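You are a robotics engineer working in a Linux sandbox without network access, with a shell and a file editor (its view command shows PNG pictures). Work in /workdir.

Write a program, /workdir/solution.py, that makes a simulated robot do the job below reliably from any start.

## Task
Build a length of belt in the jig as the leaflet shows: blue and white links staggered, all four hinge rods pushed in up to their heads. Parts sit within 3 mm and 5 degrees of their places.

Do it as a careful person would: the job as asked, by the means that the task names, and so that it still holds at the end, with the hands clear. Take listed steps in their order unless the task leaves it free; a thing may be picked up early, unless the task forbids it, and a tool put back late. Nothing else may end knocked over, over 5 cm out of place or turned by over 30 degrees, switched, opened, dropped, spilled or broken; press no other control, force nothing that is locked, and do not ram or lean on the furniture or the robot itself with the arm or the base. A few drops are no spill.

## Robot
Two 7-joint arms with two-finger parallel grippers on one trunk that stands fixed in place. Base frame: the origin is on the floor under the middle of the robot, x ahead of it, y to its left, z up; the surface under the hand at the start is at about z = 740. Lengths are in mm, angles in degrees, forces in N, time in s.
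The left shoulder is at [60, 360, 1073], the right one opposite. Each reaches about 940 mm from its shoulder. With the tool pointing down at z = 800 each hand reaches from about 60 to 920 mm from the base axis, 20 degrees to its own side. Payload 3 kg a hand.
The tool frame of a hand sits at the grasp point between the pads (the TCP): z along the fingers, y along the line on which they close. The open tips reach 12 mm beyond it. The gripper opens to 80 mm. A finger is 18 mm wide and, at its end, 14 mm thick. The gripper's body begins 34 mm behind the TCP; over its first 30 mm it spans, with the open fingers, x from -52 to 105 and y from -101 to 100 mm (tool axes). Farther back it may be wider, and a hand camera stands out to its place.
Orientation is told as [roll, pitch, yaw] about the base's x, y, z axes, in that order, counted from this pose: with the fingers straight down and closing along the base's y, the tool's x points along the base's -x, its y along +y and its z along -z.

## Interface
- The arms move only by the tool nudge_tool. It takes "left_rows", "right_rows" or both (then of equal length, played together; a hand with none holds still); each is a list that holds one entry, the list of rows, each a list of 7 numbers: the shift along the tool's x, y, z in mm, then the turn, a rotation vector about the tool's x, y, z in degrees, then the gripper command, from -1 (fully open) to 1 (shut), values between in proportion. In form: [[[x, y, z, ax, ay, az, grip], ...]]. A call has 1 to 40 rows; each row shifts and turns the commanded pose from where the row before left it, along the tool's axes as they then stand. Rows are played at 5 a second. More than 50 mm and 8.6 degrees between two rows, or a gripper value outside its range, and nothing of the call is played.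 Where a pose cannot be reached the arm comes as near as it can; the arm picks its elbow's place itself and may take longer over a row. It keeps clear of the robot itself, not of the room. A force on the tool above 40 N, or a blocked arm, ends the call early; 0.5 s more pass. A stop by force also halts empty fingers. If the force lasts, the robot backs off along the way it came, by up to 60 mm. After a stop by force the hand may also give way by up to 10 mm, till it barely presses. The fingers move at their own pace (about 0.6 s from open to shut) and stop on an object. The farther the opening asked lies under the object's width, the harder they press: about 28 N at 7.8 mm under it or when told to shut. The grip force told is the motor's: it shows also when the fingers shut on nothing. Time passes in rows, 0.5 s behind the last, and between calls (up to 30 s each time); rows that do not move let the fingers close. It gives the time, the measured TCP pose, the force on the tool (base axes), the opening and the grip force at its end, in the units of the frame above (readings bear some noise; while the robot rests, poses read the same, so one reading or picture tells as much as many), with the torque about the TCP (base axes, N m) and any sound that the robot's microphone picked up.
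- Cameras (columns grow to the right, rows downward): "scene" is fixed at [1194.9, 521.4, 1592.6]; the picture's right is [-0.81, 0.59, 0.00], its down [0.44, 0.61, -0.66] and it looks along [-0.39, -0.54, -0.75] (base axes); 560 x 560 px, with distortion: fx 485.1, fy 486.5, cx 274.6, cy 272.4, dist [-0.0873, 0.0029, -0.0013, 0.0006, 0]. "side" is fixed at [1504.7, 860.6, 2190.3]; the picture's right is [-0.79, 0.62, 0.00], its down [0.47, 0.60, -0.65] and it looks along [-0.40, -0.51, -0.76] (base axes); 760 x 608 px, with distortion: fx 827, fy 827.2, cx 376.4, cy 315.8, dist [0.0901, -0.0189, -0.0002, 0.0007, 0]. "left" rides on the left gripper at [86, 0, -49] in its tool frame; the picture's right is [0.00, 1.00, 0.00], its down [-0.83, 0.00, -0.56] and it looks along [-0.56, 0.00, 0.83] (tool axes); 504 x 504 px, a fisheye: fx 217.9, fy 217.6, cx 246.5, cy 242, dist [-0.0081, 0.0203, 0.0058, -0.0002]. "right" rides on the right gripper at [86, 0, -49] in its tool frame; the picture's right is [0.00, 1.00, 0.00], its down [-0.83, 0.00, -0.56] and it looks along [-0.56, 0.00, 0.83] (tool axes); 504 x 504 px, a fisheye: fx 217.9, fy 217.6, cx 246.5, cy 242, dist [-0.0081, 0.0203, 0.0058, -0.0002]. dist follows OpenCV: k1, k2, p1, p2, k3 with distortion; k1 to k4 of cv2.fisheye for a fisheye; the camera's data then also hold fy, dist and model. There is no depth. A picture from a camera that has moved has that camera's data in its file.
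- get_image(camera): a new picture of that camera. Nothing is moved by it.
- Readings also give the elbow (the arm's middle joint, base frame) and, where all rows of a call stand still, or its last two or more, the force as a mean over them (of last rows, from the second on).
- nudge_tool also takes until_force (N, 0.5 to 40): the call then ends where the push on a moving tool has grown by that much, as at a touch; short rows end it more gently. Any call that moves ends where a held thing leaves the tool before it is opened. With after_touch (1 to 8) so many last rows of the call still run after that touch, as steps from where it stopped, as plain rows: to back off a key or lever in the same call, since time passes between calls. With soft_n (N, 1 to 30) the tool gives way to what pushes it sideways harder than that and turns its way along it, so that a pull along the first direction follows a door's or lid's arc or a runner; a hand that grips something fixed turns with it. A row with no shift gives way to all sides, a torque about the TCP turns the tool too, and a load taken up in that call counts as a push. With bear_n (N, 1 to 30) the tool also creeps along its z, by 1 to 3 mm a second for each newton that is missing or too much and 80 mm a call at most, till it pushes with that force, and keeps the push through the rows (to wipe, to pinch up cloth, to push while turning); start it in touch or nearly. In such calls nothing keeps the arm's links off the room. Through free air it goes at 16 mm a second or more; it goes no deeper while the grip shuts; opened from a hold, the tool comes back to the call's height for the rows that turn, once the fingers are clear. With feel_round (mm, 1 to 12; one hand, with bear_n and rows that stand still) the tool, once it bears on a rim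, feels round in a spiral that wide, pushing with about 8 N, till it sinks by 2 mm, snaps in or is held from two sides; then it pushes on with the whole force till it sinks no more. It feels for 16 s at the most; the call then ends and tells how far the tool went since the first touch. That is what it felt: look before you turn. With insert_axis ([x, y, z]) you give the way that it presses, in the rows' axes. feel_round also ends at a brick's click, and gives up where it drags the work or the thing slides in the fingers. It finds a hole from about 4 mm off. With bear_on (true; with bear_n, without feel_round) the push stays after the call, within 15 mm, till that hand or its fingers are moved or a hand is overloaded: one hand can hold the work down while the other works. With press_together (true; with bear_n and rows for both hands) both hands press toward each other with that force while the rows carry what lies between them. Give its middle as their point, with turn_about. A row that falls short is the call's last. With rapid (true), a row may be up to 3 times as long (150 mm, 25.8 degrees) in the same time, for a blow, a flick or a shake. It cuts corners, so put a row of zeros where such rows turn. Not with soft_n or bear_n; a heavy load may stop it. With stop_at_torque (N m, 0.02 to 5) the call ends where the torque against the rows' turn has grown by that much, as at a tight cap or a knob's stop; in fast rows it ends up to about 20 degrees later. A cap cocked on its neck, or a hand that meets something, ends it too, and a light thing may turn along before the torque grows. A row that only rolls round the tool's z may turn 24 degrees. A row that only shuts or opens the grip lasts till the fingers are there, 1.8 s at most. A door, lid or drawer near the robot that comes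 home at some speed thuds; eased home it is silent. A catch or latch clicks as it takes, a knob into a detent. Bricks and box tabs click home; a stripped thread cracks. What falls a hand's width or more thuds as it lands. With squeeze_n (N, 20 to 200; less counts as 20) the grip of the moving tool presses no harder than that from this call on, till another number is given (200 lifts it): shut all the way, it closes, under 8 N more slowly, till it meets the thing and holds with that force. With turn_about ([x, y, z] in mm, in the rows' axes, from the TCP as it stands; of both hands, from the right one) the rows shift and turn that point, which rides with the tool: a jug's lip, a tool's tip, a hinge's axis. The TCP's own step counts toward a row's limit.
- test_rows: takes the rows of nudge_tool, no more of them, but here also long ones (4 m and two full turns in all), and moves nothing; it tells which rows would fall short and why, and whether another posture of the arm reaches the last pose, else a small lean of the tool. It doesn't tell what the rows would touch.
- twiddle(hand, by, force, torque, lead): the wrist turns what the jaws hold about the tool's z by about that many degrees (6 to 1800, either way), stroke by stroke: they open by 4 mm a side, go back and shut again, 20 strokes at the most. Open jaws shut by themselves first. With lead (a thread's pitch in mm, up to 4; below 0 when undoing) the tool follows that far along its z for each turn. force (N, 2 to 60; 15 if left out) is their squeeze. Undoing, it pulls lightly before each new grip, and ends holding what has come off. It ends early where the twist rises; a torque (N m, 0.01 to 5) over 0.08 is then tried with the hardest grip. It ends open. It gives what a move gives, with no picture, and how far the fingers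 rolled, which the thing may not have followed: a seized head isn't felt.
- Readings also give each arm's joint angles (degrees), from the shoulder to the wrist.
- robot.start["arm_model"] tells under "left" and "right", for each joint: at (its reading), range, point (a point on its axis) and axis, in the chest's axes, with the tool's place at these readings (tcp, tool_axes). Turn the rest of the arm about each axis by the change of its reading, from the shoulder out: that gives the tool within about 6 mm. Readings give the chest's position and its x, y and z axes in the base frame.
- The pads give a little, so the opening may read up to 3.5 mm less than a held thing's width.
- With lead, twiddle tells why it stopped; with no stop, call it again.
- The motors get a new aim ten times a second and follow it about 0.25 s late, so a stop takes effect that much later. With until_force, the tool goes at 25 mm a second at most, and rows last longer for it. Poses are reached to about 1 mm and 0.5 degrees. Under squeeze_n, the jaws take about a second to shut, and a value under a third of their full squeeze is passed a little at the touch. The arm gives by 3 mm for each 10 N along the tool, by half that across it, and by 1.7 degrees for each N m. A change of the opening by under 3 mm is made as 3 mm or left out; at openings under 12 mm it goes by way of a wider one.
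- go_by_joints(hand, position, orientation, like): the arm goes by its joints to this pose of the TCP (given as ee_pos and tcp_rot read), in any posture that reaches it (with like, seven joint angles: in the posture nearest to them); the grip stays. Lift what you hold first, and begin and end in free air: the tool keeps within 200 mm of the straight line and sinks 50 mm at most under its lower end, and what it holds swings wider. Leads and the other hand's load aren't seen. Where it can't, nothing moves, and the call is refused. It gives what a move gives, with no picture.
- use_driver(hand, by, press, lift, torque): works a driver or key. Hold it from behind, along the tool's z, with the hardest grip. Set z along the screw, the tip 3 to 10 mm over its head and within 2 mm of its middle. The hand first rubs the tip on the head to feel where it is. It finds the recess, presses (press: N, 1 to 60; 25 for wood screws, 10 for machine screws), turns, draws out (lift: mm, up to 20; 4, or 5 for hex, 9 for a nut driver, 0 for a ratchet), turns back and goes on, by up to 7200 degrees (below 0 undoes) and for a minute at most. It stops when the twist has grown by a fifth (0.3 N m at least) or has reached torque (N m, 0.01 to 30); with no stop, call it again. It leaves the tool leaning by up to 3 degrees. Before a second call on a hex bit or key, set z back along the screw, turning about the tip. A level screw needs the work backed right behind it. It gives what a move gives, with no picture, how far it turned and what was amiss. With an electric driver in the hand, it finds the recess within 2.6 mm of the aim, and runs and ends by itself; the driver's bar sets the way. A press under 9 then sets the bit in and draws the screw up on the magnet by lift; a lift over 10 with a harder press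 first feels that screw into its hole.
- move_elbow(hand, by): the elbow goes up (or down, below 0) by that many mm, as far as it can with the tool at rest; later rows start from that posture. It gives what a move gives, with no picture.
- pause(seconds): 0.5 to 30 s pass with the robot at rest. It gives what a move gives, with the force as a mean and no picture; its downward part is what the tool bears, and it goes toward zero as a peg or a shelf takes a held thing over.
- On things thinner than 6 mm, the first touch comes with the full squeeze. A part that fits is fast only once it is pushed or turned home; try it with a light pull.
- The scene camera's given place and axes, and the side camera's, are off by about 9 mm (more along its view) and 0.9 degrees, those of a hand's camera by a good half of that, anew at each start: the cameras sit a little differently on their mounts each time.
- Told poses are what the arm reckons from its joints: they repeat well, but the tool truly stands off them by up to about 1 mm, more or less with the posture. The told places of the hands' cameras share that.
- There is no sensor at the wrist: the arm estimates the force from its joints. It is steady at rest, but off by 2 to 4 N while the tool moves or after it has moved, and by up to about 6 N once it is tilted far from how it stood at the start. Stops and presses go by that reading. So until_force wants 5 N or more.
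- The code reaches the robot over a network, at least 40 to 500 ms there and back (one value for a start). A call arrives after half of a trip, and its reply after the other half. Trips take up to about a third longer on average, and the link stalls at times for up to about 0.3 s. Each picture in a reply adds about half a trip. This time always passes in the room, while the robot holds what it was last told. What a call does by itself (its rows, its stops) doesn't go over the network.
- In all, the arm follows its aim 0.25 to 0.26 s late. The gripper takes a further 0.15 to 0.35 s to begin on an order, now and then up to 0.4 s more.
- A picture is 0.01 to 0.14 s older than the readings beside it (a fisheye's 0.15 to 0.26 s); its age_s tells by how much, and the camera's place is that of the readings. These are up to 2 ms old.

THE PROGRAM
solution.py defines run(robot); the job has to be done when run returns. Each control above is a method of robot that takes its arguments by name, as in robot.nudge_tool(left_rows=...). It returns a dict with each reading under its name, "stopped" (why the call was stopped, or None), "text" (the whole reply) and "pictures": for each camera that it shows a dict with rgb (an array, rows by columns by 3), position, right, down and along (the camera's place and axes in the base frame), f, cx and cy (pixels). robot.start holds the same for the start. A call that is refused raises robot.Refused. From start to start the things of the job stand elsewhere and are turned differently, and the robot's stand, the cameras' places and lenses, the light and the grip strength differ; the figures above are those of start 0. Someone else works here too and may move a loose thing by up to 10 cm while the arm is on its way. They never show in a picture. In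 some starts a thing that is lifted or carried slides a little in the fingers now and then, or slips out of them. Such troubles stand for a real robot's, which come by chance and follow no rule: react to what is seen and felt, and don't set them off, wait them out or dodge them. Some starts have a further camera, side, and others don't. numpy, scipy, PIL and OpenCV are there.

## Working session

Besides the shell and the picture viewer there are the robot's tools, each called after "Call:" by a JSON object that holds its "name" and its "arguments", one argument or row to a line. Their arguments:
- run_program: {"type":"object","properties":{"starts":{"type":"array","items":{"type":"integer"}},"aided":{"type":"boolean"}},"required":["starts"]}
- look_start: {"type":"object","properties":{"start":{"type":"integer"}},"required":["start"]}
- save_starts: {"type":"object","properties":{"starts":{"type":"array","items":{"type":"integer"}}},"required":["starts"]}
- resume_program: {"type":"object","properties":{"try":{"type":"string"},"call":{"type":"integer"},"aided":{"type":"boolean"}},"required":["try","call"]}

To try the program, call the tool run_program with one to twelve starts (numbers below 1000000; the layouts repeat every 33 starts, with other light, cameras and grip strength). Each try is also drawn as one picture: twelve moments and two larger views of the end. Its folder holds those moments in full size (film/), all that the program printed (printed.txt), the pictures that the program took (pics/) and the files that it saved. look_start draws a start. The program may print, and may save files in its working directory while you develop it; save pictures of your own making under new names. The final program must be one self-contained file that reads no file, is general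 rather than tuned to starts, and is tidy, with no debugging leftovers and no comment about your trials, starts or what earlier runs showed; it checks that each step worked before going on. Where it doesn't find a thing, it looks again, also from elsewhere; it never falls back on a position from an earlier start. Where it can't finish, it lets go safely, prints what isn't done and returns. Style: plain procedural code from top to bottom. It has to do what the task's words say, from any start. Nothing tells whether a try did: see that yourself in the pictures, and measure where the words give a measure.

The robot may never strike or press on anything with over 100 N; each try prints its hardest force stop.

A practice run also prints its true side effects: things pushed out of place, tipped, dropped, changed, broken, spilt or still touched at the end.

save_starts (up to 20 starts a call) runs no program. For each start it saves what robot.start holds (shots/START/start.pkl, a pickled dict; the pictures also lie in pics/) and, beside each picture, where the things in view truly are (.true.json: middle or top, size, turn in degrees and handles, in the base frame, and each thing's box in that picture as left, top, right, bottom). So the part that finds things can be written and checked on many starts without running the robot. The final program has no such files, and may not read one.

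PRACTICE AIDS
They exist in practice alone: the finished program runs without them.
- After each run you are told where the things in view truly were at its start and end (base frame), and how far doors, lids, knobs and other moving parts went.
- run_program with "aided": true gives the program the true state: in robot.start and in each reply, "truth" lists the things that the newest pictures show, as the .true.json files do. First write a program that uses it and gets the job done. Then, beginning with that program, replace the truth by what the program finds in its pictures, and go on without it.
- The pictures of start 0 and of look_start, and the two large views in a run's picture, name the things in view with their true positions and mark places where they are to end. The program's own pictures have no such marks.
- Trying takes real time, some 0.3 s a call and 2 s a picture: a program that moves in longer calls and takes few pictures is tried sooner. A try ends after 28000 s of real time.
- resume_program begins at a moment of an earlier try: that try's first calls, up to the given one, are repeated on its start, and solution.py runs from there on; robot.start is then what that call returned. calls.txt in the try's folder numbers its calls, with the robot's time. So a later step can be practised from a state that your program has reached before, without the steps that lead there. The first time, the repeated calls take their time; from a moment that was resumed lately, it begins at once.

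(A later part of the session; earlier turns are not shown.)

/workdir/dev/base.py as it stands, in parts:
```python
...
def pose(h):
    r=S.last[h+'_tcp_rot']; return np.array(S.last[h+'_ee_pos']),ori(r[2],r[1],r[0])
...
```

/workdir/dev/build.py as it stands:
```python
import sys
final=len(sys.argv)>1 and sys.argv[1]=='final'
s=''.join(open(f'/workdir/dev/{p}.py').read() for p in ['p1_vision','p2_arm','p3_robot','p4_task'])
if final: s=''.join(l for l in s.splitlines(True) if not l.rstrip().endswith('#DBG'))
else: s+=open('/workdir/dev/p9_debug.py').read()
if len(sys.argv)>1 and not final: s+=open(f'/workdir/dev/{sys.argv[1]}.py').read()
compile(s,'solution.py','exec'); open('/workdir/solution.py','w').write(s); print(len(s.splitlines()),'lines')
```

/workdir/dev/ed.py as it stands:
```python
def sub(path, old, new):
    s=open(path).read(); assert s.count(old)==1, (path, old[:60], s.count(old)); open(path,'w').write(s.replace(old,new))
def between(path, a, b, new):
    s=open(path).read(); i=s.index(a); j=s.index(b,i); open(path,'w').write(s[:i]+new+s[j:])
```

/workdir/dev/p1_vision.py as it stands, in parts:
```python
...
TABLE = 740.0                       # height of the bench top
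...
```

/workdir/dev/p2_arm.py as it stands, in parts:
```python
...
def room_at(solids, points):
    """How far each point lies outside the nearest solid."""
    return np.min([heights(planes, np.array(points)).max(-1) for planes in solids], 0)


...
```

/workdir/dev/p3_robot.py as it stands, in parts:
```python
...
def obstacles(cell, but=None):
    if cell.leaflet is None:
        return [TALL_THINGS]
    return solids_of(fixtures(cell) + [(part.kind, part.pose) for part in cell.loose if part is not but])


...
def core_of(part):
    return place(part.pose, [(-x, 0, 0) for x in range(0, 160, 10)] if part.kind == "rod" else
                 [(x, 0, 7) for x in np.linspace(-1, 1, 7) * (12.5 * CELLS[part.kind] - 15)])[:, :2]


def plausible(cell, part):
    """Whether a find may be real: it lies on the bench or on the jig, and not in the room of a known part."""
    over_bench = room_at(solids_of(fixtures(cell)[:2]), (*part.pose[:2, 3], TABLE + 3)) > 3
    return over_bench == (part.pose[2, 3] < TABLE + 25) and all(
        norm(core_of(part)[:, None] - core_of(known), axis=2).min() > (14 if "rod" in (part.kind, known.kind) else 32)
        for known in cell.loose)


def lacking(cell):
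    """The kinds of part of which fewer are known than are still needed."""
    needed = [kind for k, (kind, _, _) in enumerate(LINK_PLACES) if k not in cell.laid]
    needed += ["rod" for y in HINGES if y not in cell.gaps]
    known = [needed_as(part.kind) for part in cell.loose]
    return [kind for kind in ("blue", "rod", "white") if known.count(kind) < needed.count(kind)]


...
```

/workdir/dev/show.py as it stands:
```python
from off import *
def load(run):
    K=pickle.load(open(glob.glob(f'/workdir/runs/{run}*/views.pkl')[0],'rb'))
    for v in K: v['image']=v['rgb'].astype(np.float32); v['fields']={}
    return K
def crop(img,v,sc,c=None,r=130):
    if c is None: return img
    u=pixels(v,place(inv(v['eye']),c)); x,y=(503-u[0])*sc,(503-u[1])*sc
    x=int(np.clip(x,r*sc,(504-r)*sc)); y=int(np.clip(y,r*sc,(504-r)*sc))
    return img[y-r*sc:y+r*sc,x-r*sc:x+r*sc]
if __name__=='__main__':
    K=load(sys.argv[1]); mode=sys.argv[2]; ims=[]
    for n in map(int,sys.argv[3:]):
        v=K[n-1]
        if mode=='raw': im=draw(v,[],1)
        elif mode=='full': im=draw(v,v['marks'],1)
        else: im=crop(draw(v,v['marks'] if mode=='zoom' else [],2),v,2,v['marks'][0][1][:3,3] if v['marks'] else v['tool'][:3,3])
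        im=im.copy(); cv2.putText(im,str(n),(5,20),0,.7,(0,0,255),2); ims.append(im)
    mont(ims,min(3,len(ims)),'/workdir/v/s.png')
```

```bash
cd /workdir/runs; for s in 535 544 555; do echo == $s; grep -v "stride\|settled\|travel\|sighting\|  jig\|found\|calibr\|leaflet\|FALLEN" 046_start$s/log.txt | cut -c1-220; done
```

```text
== 535
79s c52 #10 l PLAN SWEEP white [872.9 -4.9 740.0] cost 1831.50 rod [697.7 408.2 759.0] to [807.3 -49.1 740.0] [0.0 50.0 0.0]
114s c58 #11 l close rod [697.9 408.9 759.1] 116.94 moved 0.77 0.90 aslant [-0.4 -0.1 3.0] [0.0 -1.2 -0.0] 0.88
118s c60 #11 l down 0.61 [-0.5 0.1 0.3]
120s c61 #11 l gripped 11.50 24.20 [-0.9, -0.2, -3.3]
126s c66 #12 l in hand rod [-0.5 -0.0 -0.6] [0.0 -0.0 -0.1] 0.78 0.78
133s c70 #14 l   swept [-0.3 0.2 -0.7]
140s c76 #16 l in hand rod [-0.4 0.1 0.1] [0.0 -0.0 0.1] 0.80 0.80
144s c78 #16 l set down rod [698.0 407.8 758.9] [437.3 -37.8 -11.1]
148s c80 #16 l FIND AGAIN white [807.3 -49.1 740.0]
156s c85 #17 l   about white[820. -37. 740.]0.74
156s c85 #17 r PLAN SWEEP blue [864.1 -240.1 740.0] cost 1609.81 blue [646.6 -221.0 740.0] to [739.7 -179.4 740.0] [0.0 50.0 0.0]
192s c94 #18 r close blue [646.2 -220.4 740.0] 78.38 moved 0.81 0.80 aslant [0.0 -0.1 -0.2] [-0.8 -0.2 0.1] 0.83
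196s c96 #18 r down 0.93 [-0.2 -0.9 -0.0]
199s c97 #18 r gripped 5.40 24.00 [3.3, 2.3, -2.9]
205s c102 #19 r in hand blue [-0.5 -0.0 -0.3] [-0.5 0.3 -0.0] 0.88 0.88
215s c106 #21 r   swept [-0.1 -0.9 0.2]
222s c112 #23 r in hand blue [-0.0 0.1 0.0] [0.8 0.3 0.1] 0.84 0.84
226s c114 #23 r set down blue [646.4 -220.7 739.4] [-191.2 13.9 -30.6]
230s c116 #23 r FIND AGAIN blue [739.7 -179.4 740.0]
238s c121 #24 r   about blue[ 774. -181.  740.]0.84
238s c121 #24 r PLAN SWEEP white [820.1 -36.8 740.0] cost 1835.44 to [814.5 42.1 740.0] [-23.5 0.0 178.5]
266s c129 #26 r   swept [-0.9 0.1 0.6]
268s c131 #27 r FIND AGAIN white [814.5 42.1 740.0]
274s c135 #28 r   about white[810.  34. 740.]0.83 white on back[447. 137. 770.]0.56 white on rib[440. 165. 770.]0.57
274s c135 #28 l PLAN SWEEP white [809.6 34.2 740.0] cost 1712.90 to [809.6 172.7 740.0] [0.0 15.0 0.0]
324s c147 #30 l   swept [0.5 0.6 0.3]
326s c149 #31 l FIND AGAIN white [809.6 172.7 740.0]
333s c154 #32 l   about white[785. 138. 740.]0.94
356s c158 #33 l close rod [698.1 407.8 758.9] 116.59 moved 0.59 0.88 aslant [0.9 0.5 1.6] [0.0 -0.5 0.1] 0.87
360s c162 #34 l close rod [667.6 393.3 759.1] 116.65 moved 0.26 0.84 aslant [1.8 1.0 3.7] [0.0 -1.1 0.2] 0.86
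364s c166 #35 l close rod [637.6 377.8 759.1] 116.65 moved 0.46 0.88 aslant [1.5 0.8 3.0] [0.0 -0.9 0.2] 0.90
368s c170 #36 l close rod [607.1 362.4 759.0] 116.61 moved 0.28 0.89 aslant [1.5 0.8 2.9] [0.0 -0.9 0.2] 0.88
== 544
85s c53 #10 l PLAN SWEEP white [767.7 182.0 740.0] cost 1669.05 rod [768.3 445.8 758.9] to [696.6 147.3 740.0] [0.0 50.0 0.0]
121s c60 #11 l close rod [766.8 442.0 759.0] 93.27 moved 4.06 0.79 aslant [-1.5 -0.1 8.9] [0.0 -3.7 -0.0] 0.93
125s c62 #11 l down 0.37 [0.0 0.2 -0.3]
127s c63 #11 l gripped 11.10 40.00 [-3.4, -1.3, -2.5]
132s c67 #12 l in hand rod [1.0 -0.1 -2.2] [-0.0 2.5 -0.1] 0.73 0.73
140s c71 #14 l   swept [-0.7 0.2 -0.3]
147s c77 #16 l in hand rod [0.3 -0.1 -2.0] [-0.0 1.2 0.0] 0.77 0.77
151s c79 #16 l set down rod [768.4 446.1 758.4] [425.3 -57.6 -11.6]
155s c81 #16 l FIND AGAIN white [696.6 147.3 740.0]
162s c86 #17 l   about white[710. 157. 740.]0.80
162s c86 #17 r PLAN SWEEP white [874.9 -375.8 740.0] cost 1918.83 blue [503.8 -306.4 740.0] to [853.0 -299.8 740.0] [0.0 50.0 0.0]
200s c95 #18 r close blue [504.1 -306.2 740.0] 103.22 moved 0.31 0.79 aslant [-0.1 0.0 -0.3] [0.2 0.5 0.0] 0.80
205s c97 #18 r down 0.81 [-0.0 -0.7 -0.3]
207s c98 #18 r gripped 5.40 39.80 [-1.2, 0.5, -0.4]
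215s c104 #19 r in hand blue [-0.8 -0.1 -0.2] [-0.3 0.5 -0.1] 0.90 0.90
223s c108 #21 r   swept [0.1 -0.6 -0.4]
232s c115 #23 r in hand blue [0.0 0.1 -0.0] [0.5 0.2 0.0] 0.86 0.86
236s c117 #23 r set down blue [504.0 -306.5 739.9] [-327.6 205.9 -30.1]
240s c119 #23 r FIND AGAIN white [853.0 -299.8 740.0]
247s c124 #24 r   about white[ 857. -311.  740.]0.82
247s c124 #24 l PLAN SWEEP white [710.3 156.6 740.0] cost 1560.00 to [636.9 186.2 740.0] [0.0 15.0 0.0]
288s c136 #26 l   swept [-0.4 -0.6 1.0]
290s c138 #27 l FIND AGAIN white [636.9 186.2 740.0]
297s c142 #28 l   about white[644. 183. 740.]0.64
326s c146 #29 l   about white[645. 183. 740.]0.64 white[645. 183. 740.]0.64
355s c151 #30 l   about white[645. 183. 740.]0.59 white[645. 183. 740.]0.59 white[645. 183. 740.]0.59
355s c151 #30 l PLAN SWEEP white [644.7 182.4 739.2] cost 1560.00 to [723.4 190.7 740.0] [-11.8 11.8 89.4]
400s c158 #32 l   swept [-1.3 0.4 -0.2]
402s c160 #33 l FIND AGAIN white [723.4 190.7 739.2]
407s c164 #34 l   about white[698. 180. 740.]0.75
435s c168 #35 l close rod [869.2 448.3 759.0] 93.38 moved 2.29 0.75 aslant [0.9 2.4 2.3] [-0.0 -0.1 0.1] 0.79
439s c172 #36 l close rod [835.0 446.6 758.9] 93.16 moved 3.06 0.70 aslant [2.0 2.7 5.3] [0.0 -1.6 0.9] 0.78
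444s c176 #37 l close rod [767.5 444.9 758.9] 93.24 moved 1.21 0.64 aslant [1.8 2.5 4.5] [0.0 -1.6 0.8] 0.75
449s c180 #38 l close rod [801.3 444.5 759.1] 93.16 moved 2.00 0.61 aslant [1.6 2.5 4.0] [0.0 -1.2 0.7] 0.74
== 555
87s c53 #10 r PLAN SWEEP blue [639.2 -55.8 740.0] cost 1560.32 rod [545.5 -311.0 759.0] to [562.4 -74.9 740.0] [0.0 50.0 0.0]
126s c62 #11 r close rod [545.7 -309.9 758.9] -77.07 moved 1.09 0.92 aslant [-0.2 0.0 3.6] [-0.0 -1.5 0.0] 0.93
130s c64 #11 r down 0.49 [0.1 -0.1 0.5]
132s c65 #11 r gripped 11.30 30.00 [1.2, -1.6, 0.1]
138s c70 #12 r in hand rod [0.1 0.2 -2.9] [-0.0 2.5 0.3] 0.84 0.84
145s c74 #14 r   swept [0.6 -0.2 -0.6]
152s c80 #16 r in hand rod [0.6 -0.1 -1.3] [0.0 1.5 -0.4] 0.82 0.82
156s c82 #16 r set down rod [545.4 -311.0 758.4] [440.7 -195.2 -11.6]
159s c84 #16 r FIND AGAIN blue [562.4 -74.9 740.0]
166s c89 #17 r   about blue[583. -76. 740.]0.90
166s c89 #17 l PLAN SWEEP white [845.5 473.5 740.0] cost 1680.19 blue [582.5 -75.6 740.0] to [794.7 412.8 740.0] [0.0 50.0 0.0]
188s c98 #18 l close blue [581.1 -75.9 740.0] 74.49 moved 1.47 0.80 aslant [0.0 -0.0 0.6] [0.0 0.2 -0.0] 0.82
193s c100 #18 l down 0.23 [-0.0 0.2 -0.1]
195s c101 #18 l gripped 5.40 29.80 [-0.7, -0.1, 2.3]
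203s c107 #19 l in hand blue [-0.4 0.1 0.1] [0.6 0.3 0.2] 0.92 0.92
211s c111 #21 l   swept [-0.6 -0.1 -0.0]
221s c119 #23 l in hand blue [-0.0 -0.0 -0.0] [-1.0 -0.0 0.0] 0.82 0.82
224s c121 #23 l set down blue [582.3 -75.7 739.7] [205.4 -158.2 -30.3]
228s c123 #23 l FIND AGAIN white [794.7 412.8 740.0]
236s c128 #24 l   about white[802. 421. 740.]0.74
236s c128 #24 l PLAN SWEEP blue [545.4 134.6 740.0] cost 1560.00 to [430.6 212.0 740.0] [0.0 15.0 0.0]
285s c136 #26 l   swept [0.3 -0.0 0.3]
287s c138 #27 l FIND AGAIN blue [430.6 212.0 740.0]
292s c142 #28 l   about blue[466. 120. 740.]0.82
292s c142 #28 l PLAN SWEEP white [556.0 249.7 740.0] cost 1560.00 to [584.8 385.2 740.0] [0.0 15.0 0.0]
337s c149 #30 l   swept [-0.3 -0.5 1.0]
340s c151 #31 l FIND AGAIN white [584.8 385.2 740.0]
344s c155 #32 l   about white[583. 378. 740.]0.81
365s c162 #33 r close rod [545.6 -310.5 758.8] -76.74 moved 0.55 0.85 aslant [0.5 -0.7 1.2] [-0.0 -0.5 -0.2] 0.88
369s c166 #34 r close rod [645.1 -287.8 758.8] -77.08 moved 0.45 0.80 aslant [0.4 -0.9 1.8] [-0.0 -0.8 -0.3] 0.84
374s c170 #35 r close rod [578.5 -302.6 758.8] -77.00 moved 0.93 0.90 aslant [0.2 -0.3 0.6] [-0.0 -0.3 -0.1] 0.88
378s c174 #36 r close rod [611.8 -295.1 758.9] -76.83 moved 0.97 0.81 aslant [0.8 -1.4 2.6] [-0.0 -0.8 -0.4] 0.84
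```

```bash
cd /workdir/dev; python3 show.py 046_start535 raw 11 12 14 15 16 25 26 27 28
```

```text
(no output)
```

View /workdir/v/s.png

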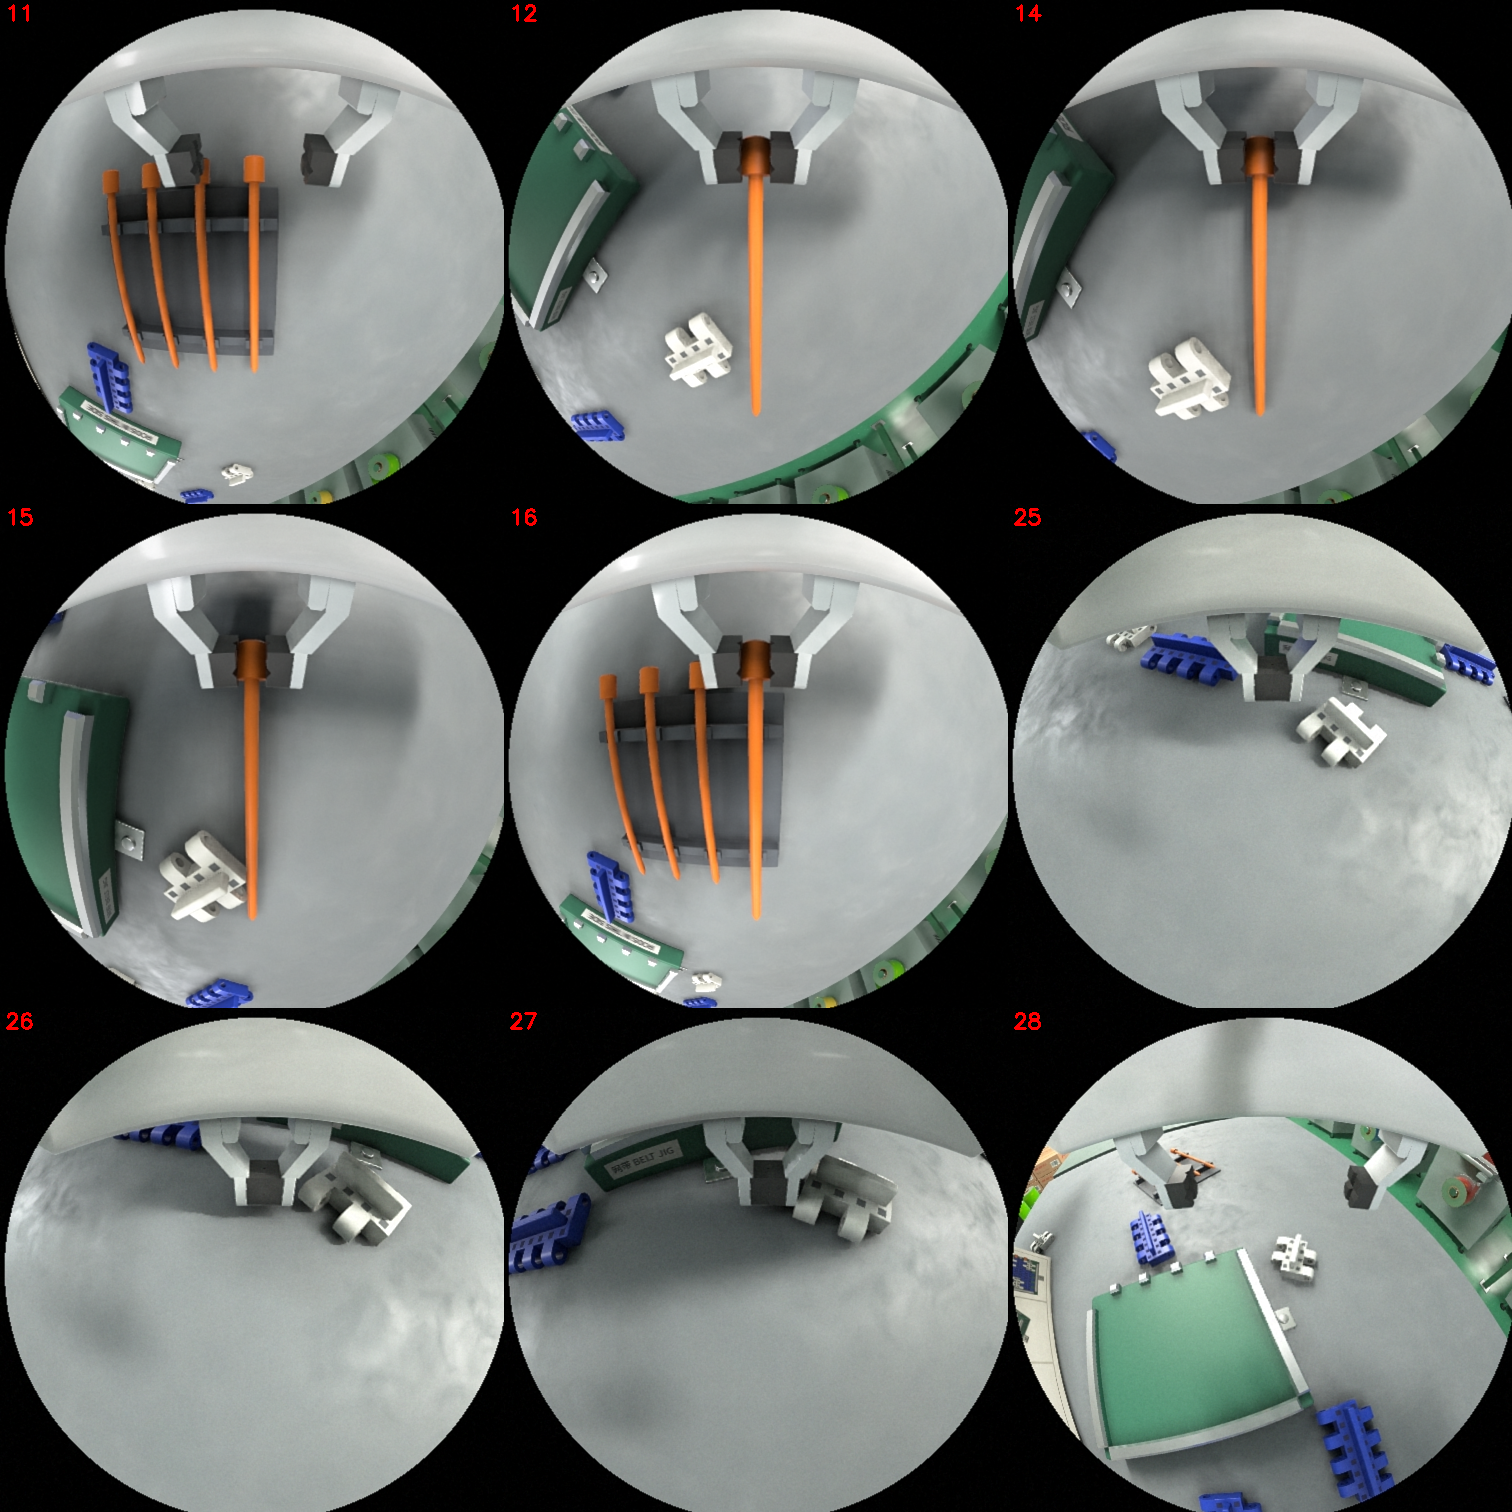

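```bash
cd /workdir/dev; python3 - <<'EOF'
from ed import *
between('p3_robot.py','def plausible(','def lacking(','''def plausible(cell, part):
    """Whether a find may be real: it lies on the bench or on the jig, and not in the room of a known part."""
    off_jig, off_leaflet = (room_at([solid], (*part.pose[:2, 3], TABLE + 3)) > 3 for solid in obstacles(cell)[:2])
    return off_leaflet and off_jig == (part.pose[2, 3] < TABLE + 25) and all(
        norm(core_of(part)[:, None] - core_of(known), axis=2).min() > (14 if "rod" in (part.kind, known.kind) else 32)
        for known in cell.loose)


''')
EOF
cat h_drop.py; cat h_flip.py | head -50; grep -n "MISSED\b" t_mock.py; (OMP_NUM_THREADS=1 timeout 570 python3 t_mock.py 0 7 9 16 17 22 23 24 > /tmp/a.txt 2>&1 &  OMP_NUM_THREADS=1 timeout 570 python3 t_mock.py 27 30 1 2 3 4 5 6 > /tmp/b.txt 2>&1; wait); cat /tmp/a.txt /tmp/b.txt | cut -c1-250
```

```text
# test hook: lets parts fall near or on the jig
RNG = np.random.default_rng(0)
DROPPED = set()
real_lay, real_thread, real_bearings = lay_link, thread_rod, get_bearings


def get_bearings(cell):
    global RNG
    RNG = np.random.default_rng(int(abs(cell.reading["left_ee_pos"][0] * 1000 + cell.reading["pictures"]["left"]["rgb"].sum() % 997)))
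    return real_bearings(cell)


def let_fall(cell, hand, part, end, box_):
    for t in range(200):
        goal = end @ flat(0, 0, 0, RNG.uniform(-40, 40))
        goal[:3, 3] = place(cell.jig, (RNG.uniform(*box_[:2]), RNG.uniform(*box_[2:]), 36 + 7 * (part.kind == "rod")))
        if effort(hand, [goal @ part.grip], obstacles(cell, part))[0] < 60:
            break
    if carry(cell, hand, part, goal, [goal]):
        log(cell, hand, "TESTDROP", part.kind, place(inv(cell.jig), goal[:3, 3]))
        set_fingers(cell, hand, 30)
        rise(cell, hand, 25)
        set_fingers(cell, hand, 0)


def lay_link(cell, hand, part, end):
    k = len(cell.laid)
    if k in (1, 3, 4, 6, 7) and k not in DROPPED:
        DROPPED.add(k)
        let_fall(cell, hand, part, end, (-100, 100, -100, 100))
    return real_lay(cell, hand, part, end)


def thread_rod(cell, hand, part, hinge):
    k = 10 + len(cell.gaps)
    if k in (10, 12, 13) and k not in DROPPED:
        DROPPED.add(k)
        let_fall(cell, hand, part, hinge, (60, 200, -70, 70))
    return real_thread(cell, hand, part, hinge)


# test hook: tips blue links onto their backs, so that they have to be righted
RNG = np.random.default_rng(1)
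FLIPS = [0]
real_step = try_next_step


def overturn(cell, part):
    solids = obstacles(cell, part)
    tipped = frame((-50, 0, 0), (0, 124, 0))
    tipped = raised(tipped, 20 - place(tipped, SHAPES["blue"]["points"])[:, 2].min())
    plans = []
    for hand, start in itertools.product(HANDS, (part.pose, part.pose @ HALF_TURN)):
        for grip in (rib_grip(-32, -35), rib_grip(45, -35, 180)):
            plans.append(SimpleNamespace(cost=effort(hand, [start @ grip], solids)[0] + RNG.uniform(0, 30), hand=hand, start=start, grip=grip, hold=tipped @ grip, opening=24))
    plan = cheapest(plans)
    if plan.cost > 90:
        return False
    ends, costs = free_spots("blue", part.pose, cell.jig, cell.jig, solids)
    end, cost = best_spot(plan.hand, plan.start @ plan.grip, plan.hold, (ends, np.minimum(costs, 60) + RNG.uniform(0, 150, len(costs))), solids)
    if cost == np.inf:
        return False
    log(cell, plan.hand, "TESTFLIP", part.pose[:3, 3], end[:3, 3], yaw_of(end))
    cell.last_hand = plan.hand
    if pick_up(cell, part, plan):
        part.kind = "blue on rib"
        global let_go
        plain = let_go

        def let_go(cell, hand, opening=None):
            set_fingers(cell, hand, 72)
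            move(cell, hand, raised(cell.aim[hand] @ frame((0, 0, -45)), 15), 10)
            rise(cell, hand, 45)
        set_down(cell, plan.hand, part, end)
        let_go = plain
    return True


def try_next_step(cell):
    blues = [part for part in cell.loose if part.kind == "blue"]
    if FLIPS[0] < min(2, 1 + len(cell.laid) // 2) and not any(part.kind in OVERTURNED for part in cell.loose):
        FLIPS[0] += 1
        for k in RNG.permutation(len(blues)):
            if overturn(cell, blues[k]):
                return True
    return real_step(cell)


def start_rod(cell, y):
0 travels 65 strides 102 sim 686 worst (np.float64(-10.8), 'rows34', array([ 787., -151.,  770.])) maxrows 33 bad [] costs [117, 58, 13, 14, 20, 14, 16, 34, 36, 17, 14, 14, 14, 16] 32s
7 travels 57 strides 102 sim 651 worst (np.float64(-6.6), 'go12', array([ 501., -365.,  850.])) maxrows 49 bad [] costs [286, 14, 15, 15, 14, 60, 16, 78, 13, 62, 13, 14, 14, 14] 36s
9 travels 51 strides 75 sim 579 worst (np.float64(-15.4), 'rows35', array([822., -31., 790.])) maxrows 29 bad [] costs [99, 14, 13, 13, 14, 14, 16, 23, 16, 15, 16, 18, 29] 20s
16 travels 59 strides 92 sim 633 worst (np.float64(-3.7), 'rows73', array([875., -55., 771.])) maxrows 43 bad [] costs [195, 24, 16, 15, 17, 17, 16, 57, 24, 16, 16, 23, 36] 20s
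17 travels 53 strides 79 sim 601 worst (np.float64(-7.7), 'rows63', array([ 820., -330.,  807.])) maxrows 31 bad [] costs [109, 112, 14, 13, 13, 17, 18, 13, 16, 22, 14, 14, 15, 16] 24s
22 travels 50 strides 72 sim 562 worst (np.float64(-23.3), 'rows24', array([470.,  21., 768.])) maxrows 30 bad [] costs [77, 14, 13, 14, 15, 15, 16, 16, 15, 13, 13, 14, 14] 26s
23 travels 53 strides 80 sim 594 worst (np.float64(-15.9), 'rows25', array([819.,   1., 771.])) maxrows 32 bad [] costs [67, 13, 13, 15, 14, 15, 20, 52, 16, 13, 14, 15, 15] 23s
24 travels 61 strides 90 sim 633 worst (np.float64(-17.4), 'rows35', array([ 528., -271.,  770.])) maxrows 29 bad [] costs [96, 14, 25, 17, 30, 35, 21, 32, 35, 13, 13, 14, 14] 20s
27 travels 48 strides 68 sim 560 worst (np.float64(-1.4), 'rows73', array([877.,  54., 790.])) maxrows 32 bad [] costs [152, 13, 14, 15, 15, 16, 24, 26, 21, 12, 12, 16, 29] 17s
30 travels 52 strides 80 sim 593 worst (np.float64(-3.7), 'rows25', array([ 763., -193.,  790.])) maxrows 27 bad [] costs [74, 13, 13, 15, 15, 17, 16, 16, 30, 11, 12, 25, 82] 17s
1 travels 48 strides 69 sim 554 worst (np.float64(-10.1), 'rows60', array([809.,  52., 789.])) maxrows 37 bad [] costs [78, 13, 14, 15, 14, 15, 16, 17, 15, 14, 15, 15, 16] 26s
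2 travels 53 strides 85 sim 601 worst (np.float64(-1.9), 'rows14', array([ 537., -255.,  787.])) maxrows 35 bad [] costs [14, 13, 13, 26, 38, 14, 58, 16, 55, 13, 13, 14, 15] 26s
3 travels 53 strides 81 sim 598 worst (np.float64(-2.6), 'rows24', array([532., -33., 790.])) maxrows 28 bad [] costs [135, 13, 17, 14, 13, 35, 16, 35, 37, 16, 22, 32, 67] 24s
4 travels 52 strides 79 sim 579 worst (np.float64(-23.3), 'rows14', array([ 630., -134.,  768.])) maxrows 33 bad [] costs [13, 13, 13, 14, 15, 15, 20, 21, 12, 12, 12, 14] 20s
5 travels 50 strides 77 sim 564 worst (np.float64(-11.2), 'rows24', array([773., 191., 787.])) maxrows 33 bad [] costs [13, 14, 18, 15, 15, 20, 24, 19, 12, 13, 15, 17] 20s
6 travels 50 strides 79 sim 569 worst (np.float64(-15.3), 'rows25', array([ 715., -212.,  781.])) maxrows 30 bad [] costs [13, 13, 14, 13, 14, 16, 20, 14, 13, 13, 14, 15] 19s
```

```bash
cd /workdir/dev; python3 build.py h_drop
```

```text
1929 lines
```

Call:
{"name": "run_program", "arguments": {
  "starts": [133,157,138,141,144,148],
  "aided": true
}}

```text
start 133: the program ran to its end; ended at 1364 s after 752 calls; force stops 0; side effects: none; picture: runs/047_start133/film.png
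truly, at the start (base frame, mm): long belt link middle [691.0, 233.0, 754.0], turned -169.0 degrees; short belt link middle [425.0, 306.0, 754.0], turned 48.0 degrees; long belt link middle [434.0, 214.0, 754.0], turned -177.0 degrees; short belt link middle [730.0, 359.0, 754.0], turned 62.0 degrees; long belt link middle [586.0, 366.0, 754.0], turned 173.0 degrees; short belt link middle [809.0, 52.0, 754.0], turned -87.0 degrees; long belt link middle [337.0, -236.0, 754.0], turned -138.0 degrees; short belt link middle [435.0, -107.0, 754.0], turned -105.0 degrees; hinge rod middle [678.0, -298.0, 759.0], turned -82.0 degrees; hinge rod middle [712.0, -293.0, 759.0], turned -82.0 degrees; hinge rod middle [746.0, -288.0, 759.0], turned -82.0 degrees; hinge rod middle [779.0, -283.0, 759.0], turned -82.0 degrees; rod rest middle [728.0, -284.0, 750.0], turned -82.0 degrees; belt leaflet middle [954.0, -95.0, 873.0], turned -91.0 degrees
truly, at the end (base frame, mm): long belt link middle [620.0, 6.0, 784.0], turned 90.0 degrees; short belt link middle [696.0, 81.0, 784.0], turned 90.0 degrees; long belt link middle [697.0, 6.0, 784.0], turned -90.0 degrees; short belt link middle [659.0, -19.0, 784.0], turned -89.0 degrees; long belt link middle [583.0, 56.0, 784.0], turned 90.0 degrees; short belt link middle [620.0, 81.0, 784.0], turned -90.0 degrees; long belt link middle [658.0, 56.0, 784.0], turned -90.0 degrees; short belt link middle [582.0, -19.0, 784.0], turned -90.0 degrees; hinge rod middle [601.0, 22.0, 776.0], turned -90.0 degrees; hinge rod middle [639.0, 22.0, 776.0], turned -90.0 degrees; hinge rod middle [678.0, 23.0, 776.0], turned -90.0 degrees; hinge rod middle [716.0, 22.0, 776.0], turned -90.0 degrees
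real time 2058 cpu 470

start 157: the program ran to its end; ended at 1465 s after 761 calls; force stops 0; side effects: none; picture: runs/047_start157/film.png
truly, at the start (base frame, mm): long belt link middle [643.0, -141.0, 754.0], turned -168.0 degrees; short belt link middle [600.0, -277.0, 754.0], turned 134.0 degrees; long belt link middle [738.0, -366.0, 754.0], turned 22.0 degrees; short belt link middle [814.0, -156.0, 754.0], turned -11.0 degrees; long belt link middle [532.0, -120.0, 754.0], turned 87.0 degrees; short belt link middle [725.0, -233.0, 754.0], turned 55.0 degrees; long belt link middle [641.0, 462.0, 754.0], turned 173.0 degrees; short belt link middle [854.0, 124.0, 754.0], turned 71.0 degrees; hinge rod middle [850.0, 300.0, 759.0], turned 107.0 degrees; hinge rod middle [817.0, 290.0, 759.0], turned 107.0 degrees; hinge rod middle [785.0, 280.0, 759.0], turned 107.0 degrees; hinge rod middle [752.0, 270.0, 759.0], turned 107.0 degrees; belt leaflet middle [373.0, -23.0, 873.0], turned 85.0 degrees
truly, at the end (base frame, mm): long belt link middle [717.0, -6.0, 784.0], turned -90.0 degrees; short belt link middle [717.0, 69.0, 784.0], turned 90.0 degrees; long belt link middle [603.0, 44.0, 784.0], turned -89.0 degrees; short belt link middle [604.0, -31.0, 784.0], turned 90.0 degrees; long belt link middle [641.0, -6.0, 784.0], turned -90.0 degrees; short belt link middle [679.0, -31.0, 784.0], turned 90.0 degrees; long belt link middle [679.0, 44.0, 784.0], turned -90.0 degrees; short belt link middle [641.0, 69.0, 784.0], turned 91.0 degrees; hinge rod middle [584.0, 27.0, 776.0], turned 91.0 degrees; hinge rod middle [622.0, 27.0, 776.0], turned 90.0 degrees; hinge rod middle [660.0, 27.0, 776.0], turned 90.0 degrees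; hinge rod middle [698.0, 27.0, 776.0], turned 90.0 degrees
real time 2207 cpu 573

start 138: the program ran to its end; ended at 1452 s after 726 calls; force stops 0; side effects: none; picture: runs/047_start138/film.png
truly, at the start (base frame, mm): long belt link middle [637.0, 211.0, 754.0], turned -88.0 degrees; short belt link middle [601.0, 419.0, 754.0], turned -45.0 degrees; long belt link middle [429.0, 139.0, 754.0], turned -101.0 degrees; short belt link middle [760.0, 368.0, 754.0], turned 43.0 degrees; long belt link middle [640.0, 315.0, 754.0], turned 13.0 degrees; short belt link middle [513.0, 361.0, 754.0], turned 65.0 degrees; long belt link middle [513.0, -94.0, 754.0], turned 116.0 degrees; short belt link middle [643.0, -119.0, 754.0], turned -59.0 degrees; hinge rod middle [615.0, -310.0, 759.0], turned -85.0 degrees; hinge rod middle [649.0, -307.0, 759.0], turned -85.0 degrees; hinge rod middle [683.0, -304.0, 759.0], turned -85.0 degrees; hinge rod middle [717.0, -301.0, 759.0], turned -85.0 degrees; rod rest middle [665.0, -299.0, 750.0], turned -85.0 degrees; belt leaflet middle [899.0, -96.0, 873.0], turned -89.0 degrees
truly, at the end (base frame, mm): long belt link middle [658.0, 56.0, 784.0], turned -90.0 degrees; short belt link middle [620.0, 81.0, 784.0], turned -90.0 degrees; long belt link middle [620.0, 6.0, 784.0], turned -90.0 degrees; short belt link middle [659.0, -19.0, 784.0], turned -89.0 degrees; long belt link middle [697.0, 6.0, 784.0], turned 91.0 degrees; short belt link middle [696.0, 81.0, 784.0], turned 90.0 degrees; long belt link middle [582.0, 56.0, 784.0], turned -90.0 degrees; short belt link middle [582.0, -19.0, 784.0], turned -90.0 degrees; hinge rod middle [601.0, 23.0, 776.0], turned -90.0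 degrees; hinge rod middle [639.0, 23.0, 776.0], turned -90.0 degrees; hinge rod middle [678.0, 23.0, 776.0], turned -89.0 degrees; hinge rod middle [716.0, 23.0, 776.0], turned -89.0 degrees; rod rest middle [665.0, -299.0, 750.0], turned -85.0 degrees
real time 1945 cpu 394

start 141: the program ran to its end; ended at 1616 s after 795 calls; force stops 0; side effects: none; picture: runs/047_start141/film.png
truly, at the start (base frame, mm): long belt link middle [846.0, -3.0, 754.0], turned 50.0 degrees; short belt link middle [589.0, -275.0, 754.0], turned 149.0 degrees; long belt link middle [733.0, -126.0, 754.0], turned 105.0 degrees; short belt link middle [496.0, -190.0, 754.0], turned 116.0 degrees; long belt link middle [608.0, -180.0, 754.0], turned 167.0 degrees; short belt link middle [801.0, -278.0, 754.0], turned -139.0 degrees; long belt link middle [674.0, 218.0, 754.0], turned 16.0 degrees; short belt link middle [571.0, 268.0, 754.0], turned -4.0 degrees; hinge rod middle [790.0, 407.0, 759.0], turned 63.0 degrees; hinge rod middle [759.0, 423.0, 759.0], turned 63.0 degrees; hinge rod middle [729.0, 438.0, 759.0], turned 63.0 degrees; hinge rod middle [699.0, 453.0, 759.0], turned 63.0 degrees; belt leaflet middle [377.0, 105.0, 873.0], turned 89.0 degrees; rod rest middle [741.0, 425.0, 750.0], turned 63.0 degrees
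truly, at the end (base frame, mm): long belt link middle [824.0, -86.0, 754.0], turned 47.0 degrees; short belt link middle [679.0, 21.0, 784.0], turned -90.0 degrees; long belt link middle [641.0, 45.0, 784.0], turned 90.0 degrees; short belt link middle [800.0, 82.0, 764.0], turned -169.0 degrees; long belt link middle [680.0, 96.0, 784.0], turned 90.0 degrees; short belt link middle [641.0, 120.0, 784.0], turned -90.0 degrees; long belt link middle [717.0, 45.0, 784.0], turned -90.0 degrees; short belt link middle [717.0, 120.0, 784.0], turned 90.0 degrees; hinge rod middle [790.0, 407.0, 759.0], turned 63.0 degrees; hinge rod middle [759.0, 423.0, 759.0], turned 63.0 degrees; hinge rod middle [729.0, 438.0, 759.0], turned 63.0 degrees; hinge rod middle [699.0, 453.0, 759.0], turned 63.0 degrees
Not done: the white link of row 4 is not in its place.
Not done: the blue link of row 4 is not in its place.
Not done: the rod behind row 1 is not pushed home.
Not done: the rod behind row 2 is not pushed home.
Not done: the rod behind row 3 is not pushed home.
Not done: the rod behind row 4 is not pushed home.
real time 2684 cpu 1198

start 144: the program ran to its end; ended at 1286 s after 695 calls; force stops 0; side effects: none; picture: runs/047_start144/film.png
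truly, at the start (base frame, mm): long belt link middle [442.0, -52.0, 754.0], turned -102.0 degrees; short belt link middle [408.0, 322.0, 754.0], turned -72.0 degrees; long belt link middle [590.0, 241.0, 754.0], turned -96.0 degrees; short belt link middle [568.0, 407.0, 754.0], turned -56.0 degrees; long belt link middle [741.0, 205.0, 754.0], turned 157.0 degrees; short belt link middle [411.0, 59.0, 754.0], turned 169.0 degrees; long belt link middle [644.0, -129.0, 754.0], turned 89.0 degrees; short belt link middle [782.0, -37.0, 754.0], turned -31.0 degrees; hinge rod middle [487.0, -295.0, 759.0], turned -112.0 degrees; hinge rod middle [518.0, -308.0, 759.0], turned -112.0 degrees; hinge rod middle [550.0, -321.0, 759.0], turned -112.0 degrees; hinge rod middle [581.0, -334.0, 759.0], turned -112.0 degrees; rod rest middle [536.0, -309.0, 750.0], turned -112.0 degrees
truly, at the end (base frame, mm): long belt link middle [582.0, 56.0, 784.0], turned -90.0 degrees; short belt link middle [658.0, -19.0, 784.0], turned -89.0 degrees; long belt link middle [697.0, 6.0, 784.0], turned 90.0 degrees; short belt link middle [621.0, 81.0, 784.0], turned -90.0 degrees; long belt link middle [620.0, 6.0, 784.0], turned 90.0 degrees; short belt link middle [582.0, -19.0, 784.0], turned -90.0 degrees; long belt link middle [658.0, 56.0, 784.0], turned 90.0 degrees; short belt link middle [696.0, 81.0, 784.0], turned 90.0 degrees; hinge rod middle [834.0, -14.0, 745.0], turned -103.0 degrees; hinge rod middle [677.0, 23.0, 776.0], turned -89.0 degrees; hinge rod middle [639.0, 22.0, 776.0], turned -90.0 degrees; hinge rod middle [601.0, 23.0, 776.0], turned -90.0 degrees; rod rest middle [536.0, -309.0, 750.0], turned -112.0 degrees
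Not done: the rod behind row 4 is not pushed home.
real time 1772 cpu 317

start 148: the program ran to its end; ended at 1600 s after 762 calls; force stops 0; side effects: none; picture: runs/047_start148/film.png
truly, at the start (base frame, mm): long belt link middle [802.0, -168.0, 754.0], turned 92.0 degrees; short belt link middle [875.0, -376.0, 754.0], turned 64.0 degrees; long belt link middle [504.0, -307.0, 754.0], turned -77.0 degrees; short belt link middle [800.0, -288.0, 754.0], turned -95.0 degrees; long belt link middle [654.0, -151.0, 754.0], turned 2.0 degrees; short belt link middle [876.0, -43.0, 754.0], turned -94.0 degrees; long belt link middle [549.0, 432.0, 754.0], turned -97.0 degrees; short belt link middle [767.0, 181.0, 754.0], turned 105.0 degrees; hinge rod middle [873.0, 374.0, 759.0], turned 93.0 degrees; hinge rod middle [839.0, 372.0, 759.0], turned 93.0 degrees; hinge rod middle [805.0, 370.0, 759.0], turned 93.0 degrees; hinge rod middle [771.0, 368.0, 759.0], turned 93.0 degrees; belt leaflet middle [425.0, 10.0, 873.0], turned 83.0 degrees; rod rest middle [822.0, 365.0, 750.0], turned 93.0 degrees
truly, at the end (base frame, mm): long belt link middle [691.0, -6.0, 784.0], turned 90.0 degrees; short belt link middle [653.0, -31.0, 784.0], turned -90.0 degrees; long belt link middle [653.0, 44.0, 784.0], turned 90.0 degrees; short belt link middle [691.0, 69.0, 784.0], turned -88.0 degrees; long belt link middle [729.0, 44.0, 784.0], turned -90.0 degrees; short belt link middle [730.0, -31.0, 784.0], turned 90.0 degrees; long belt link middle [768.0, -6.0, 784.0], turned -90.0 degrees; short belt link middle [767.0, 69.0, 784.0], turned 90.0 degrees; hinge rod middle [553.0, 72.0, 745.0], turned 75.0 degrees; hinge rod middle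 [672.0, 27.0, 776.0], turned 91.0 degrees; hinge rod middle [710.0, 27.0, 776.0], turned 91.0 degrees; hinge rod middle [748.0, 28.0, 776.0], turned 90.0 degrees
Not done: the rod behind row 4 is not pushed home.
real time 2149 cpu 462
```

```bash
cd /workdir/runs; for s in 141; do echo == $s; grep -v "stride\|settled\|travel\|sighting\|  jig\|found\|calibr\|leaflet\|in hand\|SEAT\|lowered\|  about" 047_start$s/log.txt | cut -c1-200 | tail -75; done
```

```text
== 141
68s c52 #10 r PLAN 0 blue [844.6 -2.6 740.0] cost 93.58 [0.0 -15.0 0.0] -37.00 to [716.3 -349.9 740.0]
106s c61 #11 r close blue [874.8 -31.2 740.0] 47.47 moved 41.55 0.21 aslant [0.5 -0.8 -1.3] [-0.2 0.8 -0.6] 0.21
106s c61 #11 r FIND AGAIN blue [844.6 -2.6 740.0]
110s c65 #12 r FALLEN blue 0.84 [824.3 -86.4 740.0] 47.37 0.00
110s c65 #12 l PLAN 0 blue [674.0 218.3 740.0] cost 14.26 [0.0 0.0 0.0] 0.00 to [717.2 45.1 770.0]
136s c74 #13 l close blue [674.3 217.7 740.0] 15.78 moved 0.58 0.78 aslant [-0.1 -0.0 0.1] [-0.1 0.0 -0.0] 0.77
140s c76 #13 l down 0.14 [-0.1 -0.0 0.1]
142s c77 #13 l gripped 5.10 44.00 [-0.4, 0.8, 0.8]
168s c101 #16 l PLAN 1 white [570.4 267.3 740.0] cost 13.03 [0.0 0.0 0.0] 0.00 to [717.2 120.1 770.0]
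176s c105 #17 l close white [571.0 267.8 740.0] -4.37 moved 0.81 0.76 aslant [0.5 0.2 0.6] [0.6 -0.1 -0.1] 0.79
180s c107 #17 l down 0.64 [0.5 -0.1 -0.4]
182s c108 #17 l gripped 5.30 43.40 [-2.8, -0.9, 0.2]
190s c113 #17 l TESTDROP white [-74.5 -46.2 36.0]
195s c116 #17 l LOST white [706.5 -4.3 830.9] [-74.4 -46.3 60.9]
200s c118 #17 l FIND AGAIN white [706.5 -4.3 830.9]
258s c131 #20 l FALLEN white 0.73 [680.1 7.2 779.1] 134.73 22.73
258s c131 #20 l PLAN 1 white [680.1 7.2 779.1] cost 24.43 [0.0 9.0 0.0] 0.00 to [717.2 120.1 770.0]
293s c135 #21 l close white [680.1 7.2 779.1] 134.48 moved 0.27 0.70 aslant [0.5 0.0 0.9] [-0.1 -0.7 -0.0] 0.78
297s c137 #21 l down 0.50 [-0.5 0.0 -0.2]
298s c138 #21 l gripped 5.10 44.10 [-1.9, -0.4, 1.6]
316s c154 #24 r PLAN 2 white [589.6 -274.8 740.0] cost 12.68 [0.0 0.0 0.0] 0.00 to [679.2 20.1 770.0]
329s c162 #25 r close white [589.0 -274.9 740.0] 149.21 moved 0.60 0.85 aslant [0.8 0.1 1.2] [0.3 -0.1 -0.1] 0.87
335s c167 #25 r down 0.50 [0.4 0.3 0.1]
337s c168 #25 r gripped 5.10 44.40 [-0.1, 1.2, -0.2]
359s c186 #28 r PLAN 3 blue [608.4 -180.2 740.0] cost 13.33 [0.0 0.0 0.0] 0.00 to [679.2 95.1 770.0]
366s c190 #29 r close blue [607.7 -179.9 740.0] 167.29 moved 0.86 0.74 aslant [-0.0 -0.1 0.1] [-0.3 -0.1 -0.1] 0.76
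370s c192 #29 r down 0.49 [0.4 -0.2 -0.0]
371s c193 #29 r gripped 5.10 43.80 [0.7, 1.0, -0.3]
378s c198 #29 r TESTDROP blue [68.3 8.1 36.0]
383s c201 #29 r LOST blue [651.8 138.3 830.9] [68.3 8.4 60.9]
388s c203 #29 r FIND AGAIN blue [651.8 138.3 830.9]
421s c216 #32 r FALLEN blue 0.72 [674.3 138.6 778.5] 92.29 19.95
421s c216 #32 r PLAN 3 blue [674.3 138.6 778.5] cost 16.88 [0.0 0.0 0.0] 0.00 to [679.2 95.1 770.0]
456s c220 #33 r close blue [674.0 138.6 778.8] 92.16 moved 0.38 0.81 aslant [0.1 -0.1 -0.2] [-0.3 -0.0 -0.0] 0.81
460s c222 #33 r down 0.33 [0.3 0.0 -0.2]
462s c223 #33 r gripped 5.10 44.00 [0.2, 1.1, -0.4]
486s c246 #36 r PLAN 4 blue [733.6 -126.4 740.0] cost 15.74 [0.0 0.0 0.0] 0.00 to [641.2 45.1 770.0]
493s c250 #37 r close blue [733.4 -126.1 740.0] 104.66 moved 0.41 0.84 aslant [0.2 0.0 -0.3] [0.1 -0.2 -0.0] 0.82
502s c257 #37 r down 0.85 [-0.3 -0.4 0.7]
503s c258 #37 r gripped 5.10 44.40 [-2.0, 1.1, 0.6]
510s c263 #37 r TESTDROP blue [-62.5 47.4 36.0]
515s c266 #37 r LOST blue [612.7 7.7 830.7] [-62.4 47.5 60.7]
520s c268 #37 r FIND AGAIN blue [612.7 7.7 830.7]
554s c281 #40 r FALLEN blue 0.72 [620.7 8.5 777.0] 101.76 7.86
554s c281 #40 l PLAN 4 blue [620.7 8.5 777.0] cost 14.50 [0.0 0.0 0.0] 0.00 to [641.2 45.1 770.0]
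578s c290 #41 l close blue [621.2 8.5 777.0] 101.50 moved 0.52 0.82 aslant [-0.4 0.1 -0.5] [0.5 0.3 -0.1] 0.80
582s c292 #41 l down 0.23 [0.0 -0.2 -0.1]
584s c293 #41 l gripped 5.10 43.70 [1.5, 1.3, 1.4]
602s c309 #44 r PLAN 5 white [801.3 -277.7 740.0] cost 16.34 [0.0 0.0 0.0] 0.00 to [641.2 120.1 770.0]
616s c318 #45 r close white [801.3 -277.7 740.0] 41.33 moved 0.42 0.87 aslant [-0.7 0.1 0.9] [0.3 0.5 0.0] 0.91
619s c320 #45 r down 0.56 [-0.4 0.0 0.4]
621s c321 #45 r gripped 5.10 44.50 [0.6, 1.4, -0.7]
638s c337 #47 r STOP stopped in row 11 (right hand): the force on the tool changed by as mu [641.2 120.3 799.1] [641.0 120.4 798.1] [-0.8, 1.0, 0.7]
642s c340 #48 r PLAN 6 white [495.6 -190.3 740.0] cost 22.57 [0.0 0.0 0.0] 0.00 to [603.2 20.1 770.0]
648s c344 #49 r close white [495.2 -189.9 740.0] 115.90 moved 0.61 0.88 aslant [-0.7 -0.1 0.9] [-0.2 0.5 -0.1] 0.92
652s c346 #49 r down 0.27 [-0.2 0.1 0.1]
654s c347 #49 r gripped 5.10 43.90 [0.2, 0.8, -0.9]
660s c351 #49 r TESTDROP white [-34.1 -72.5 36.0]
665s c354 #49 r LOST white [732.4 36.2 831.1] [-33.9 -72.2 61.1]
671s c356 #49 r FIND AGAIN white [732.4 36.2 831.1]
725s c369 #52 r FALLEN white 0.31 [717.8 116.2 781.5] 85.80 4.99
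1010s c528 #79 r FALLEN white 0.34 [694.6 98.4 795.8] 18.79 41.53
1202s c618 #94 l FALLEN white 0.30 [676.5 20.2 782.4] 89.18 2.89
1388s c701 #109 r FALLEN white 0.31 [677.4 21.5 780.0] 90.34 3.70
1581s c791 #124 l FALLEN white 0.35 [666.2 20.6 781.7] 3.25 5.78
```

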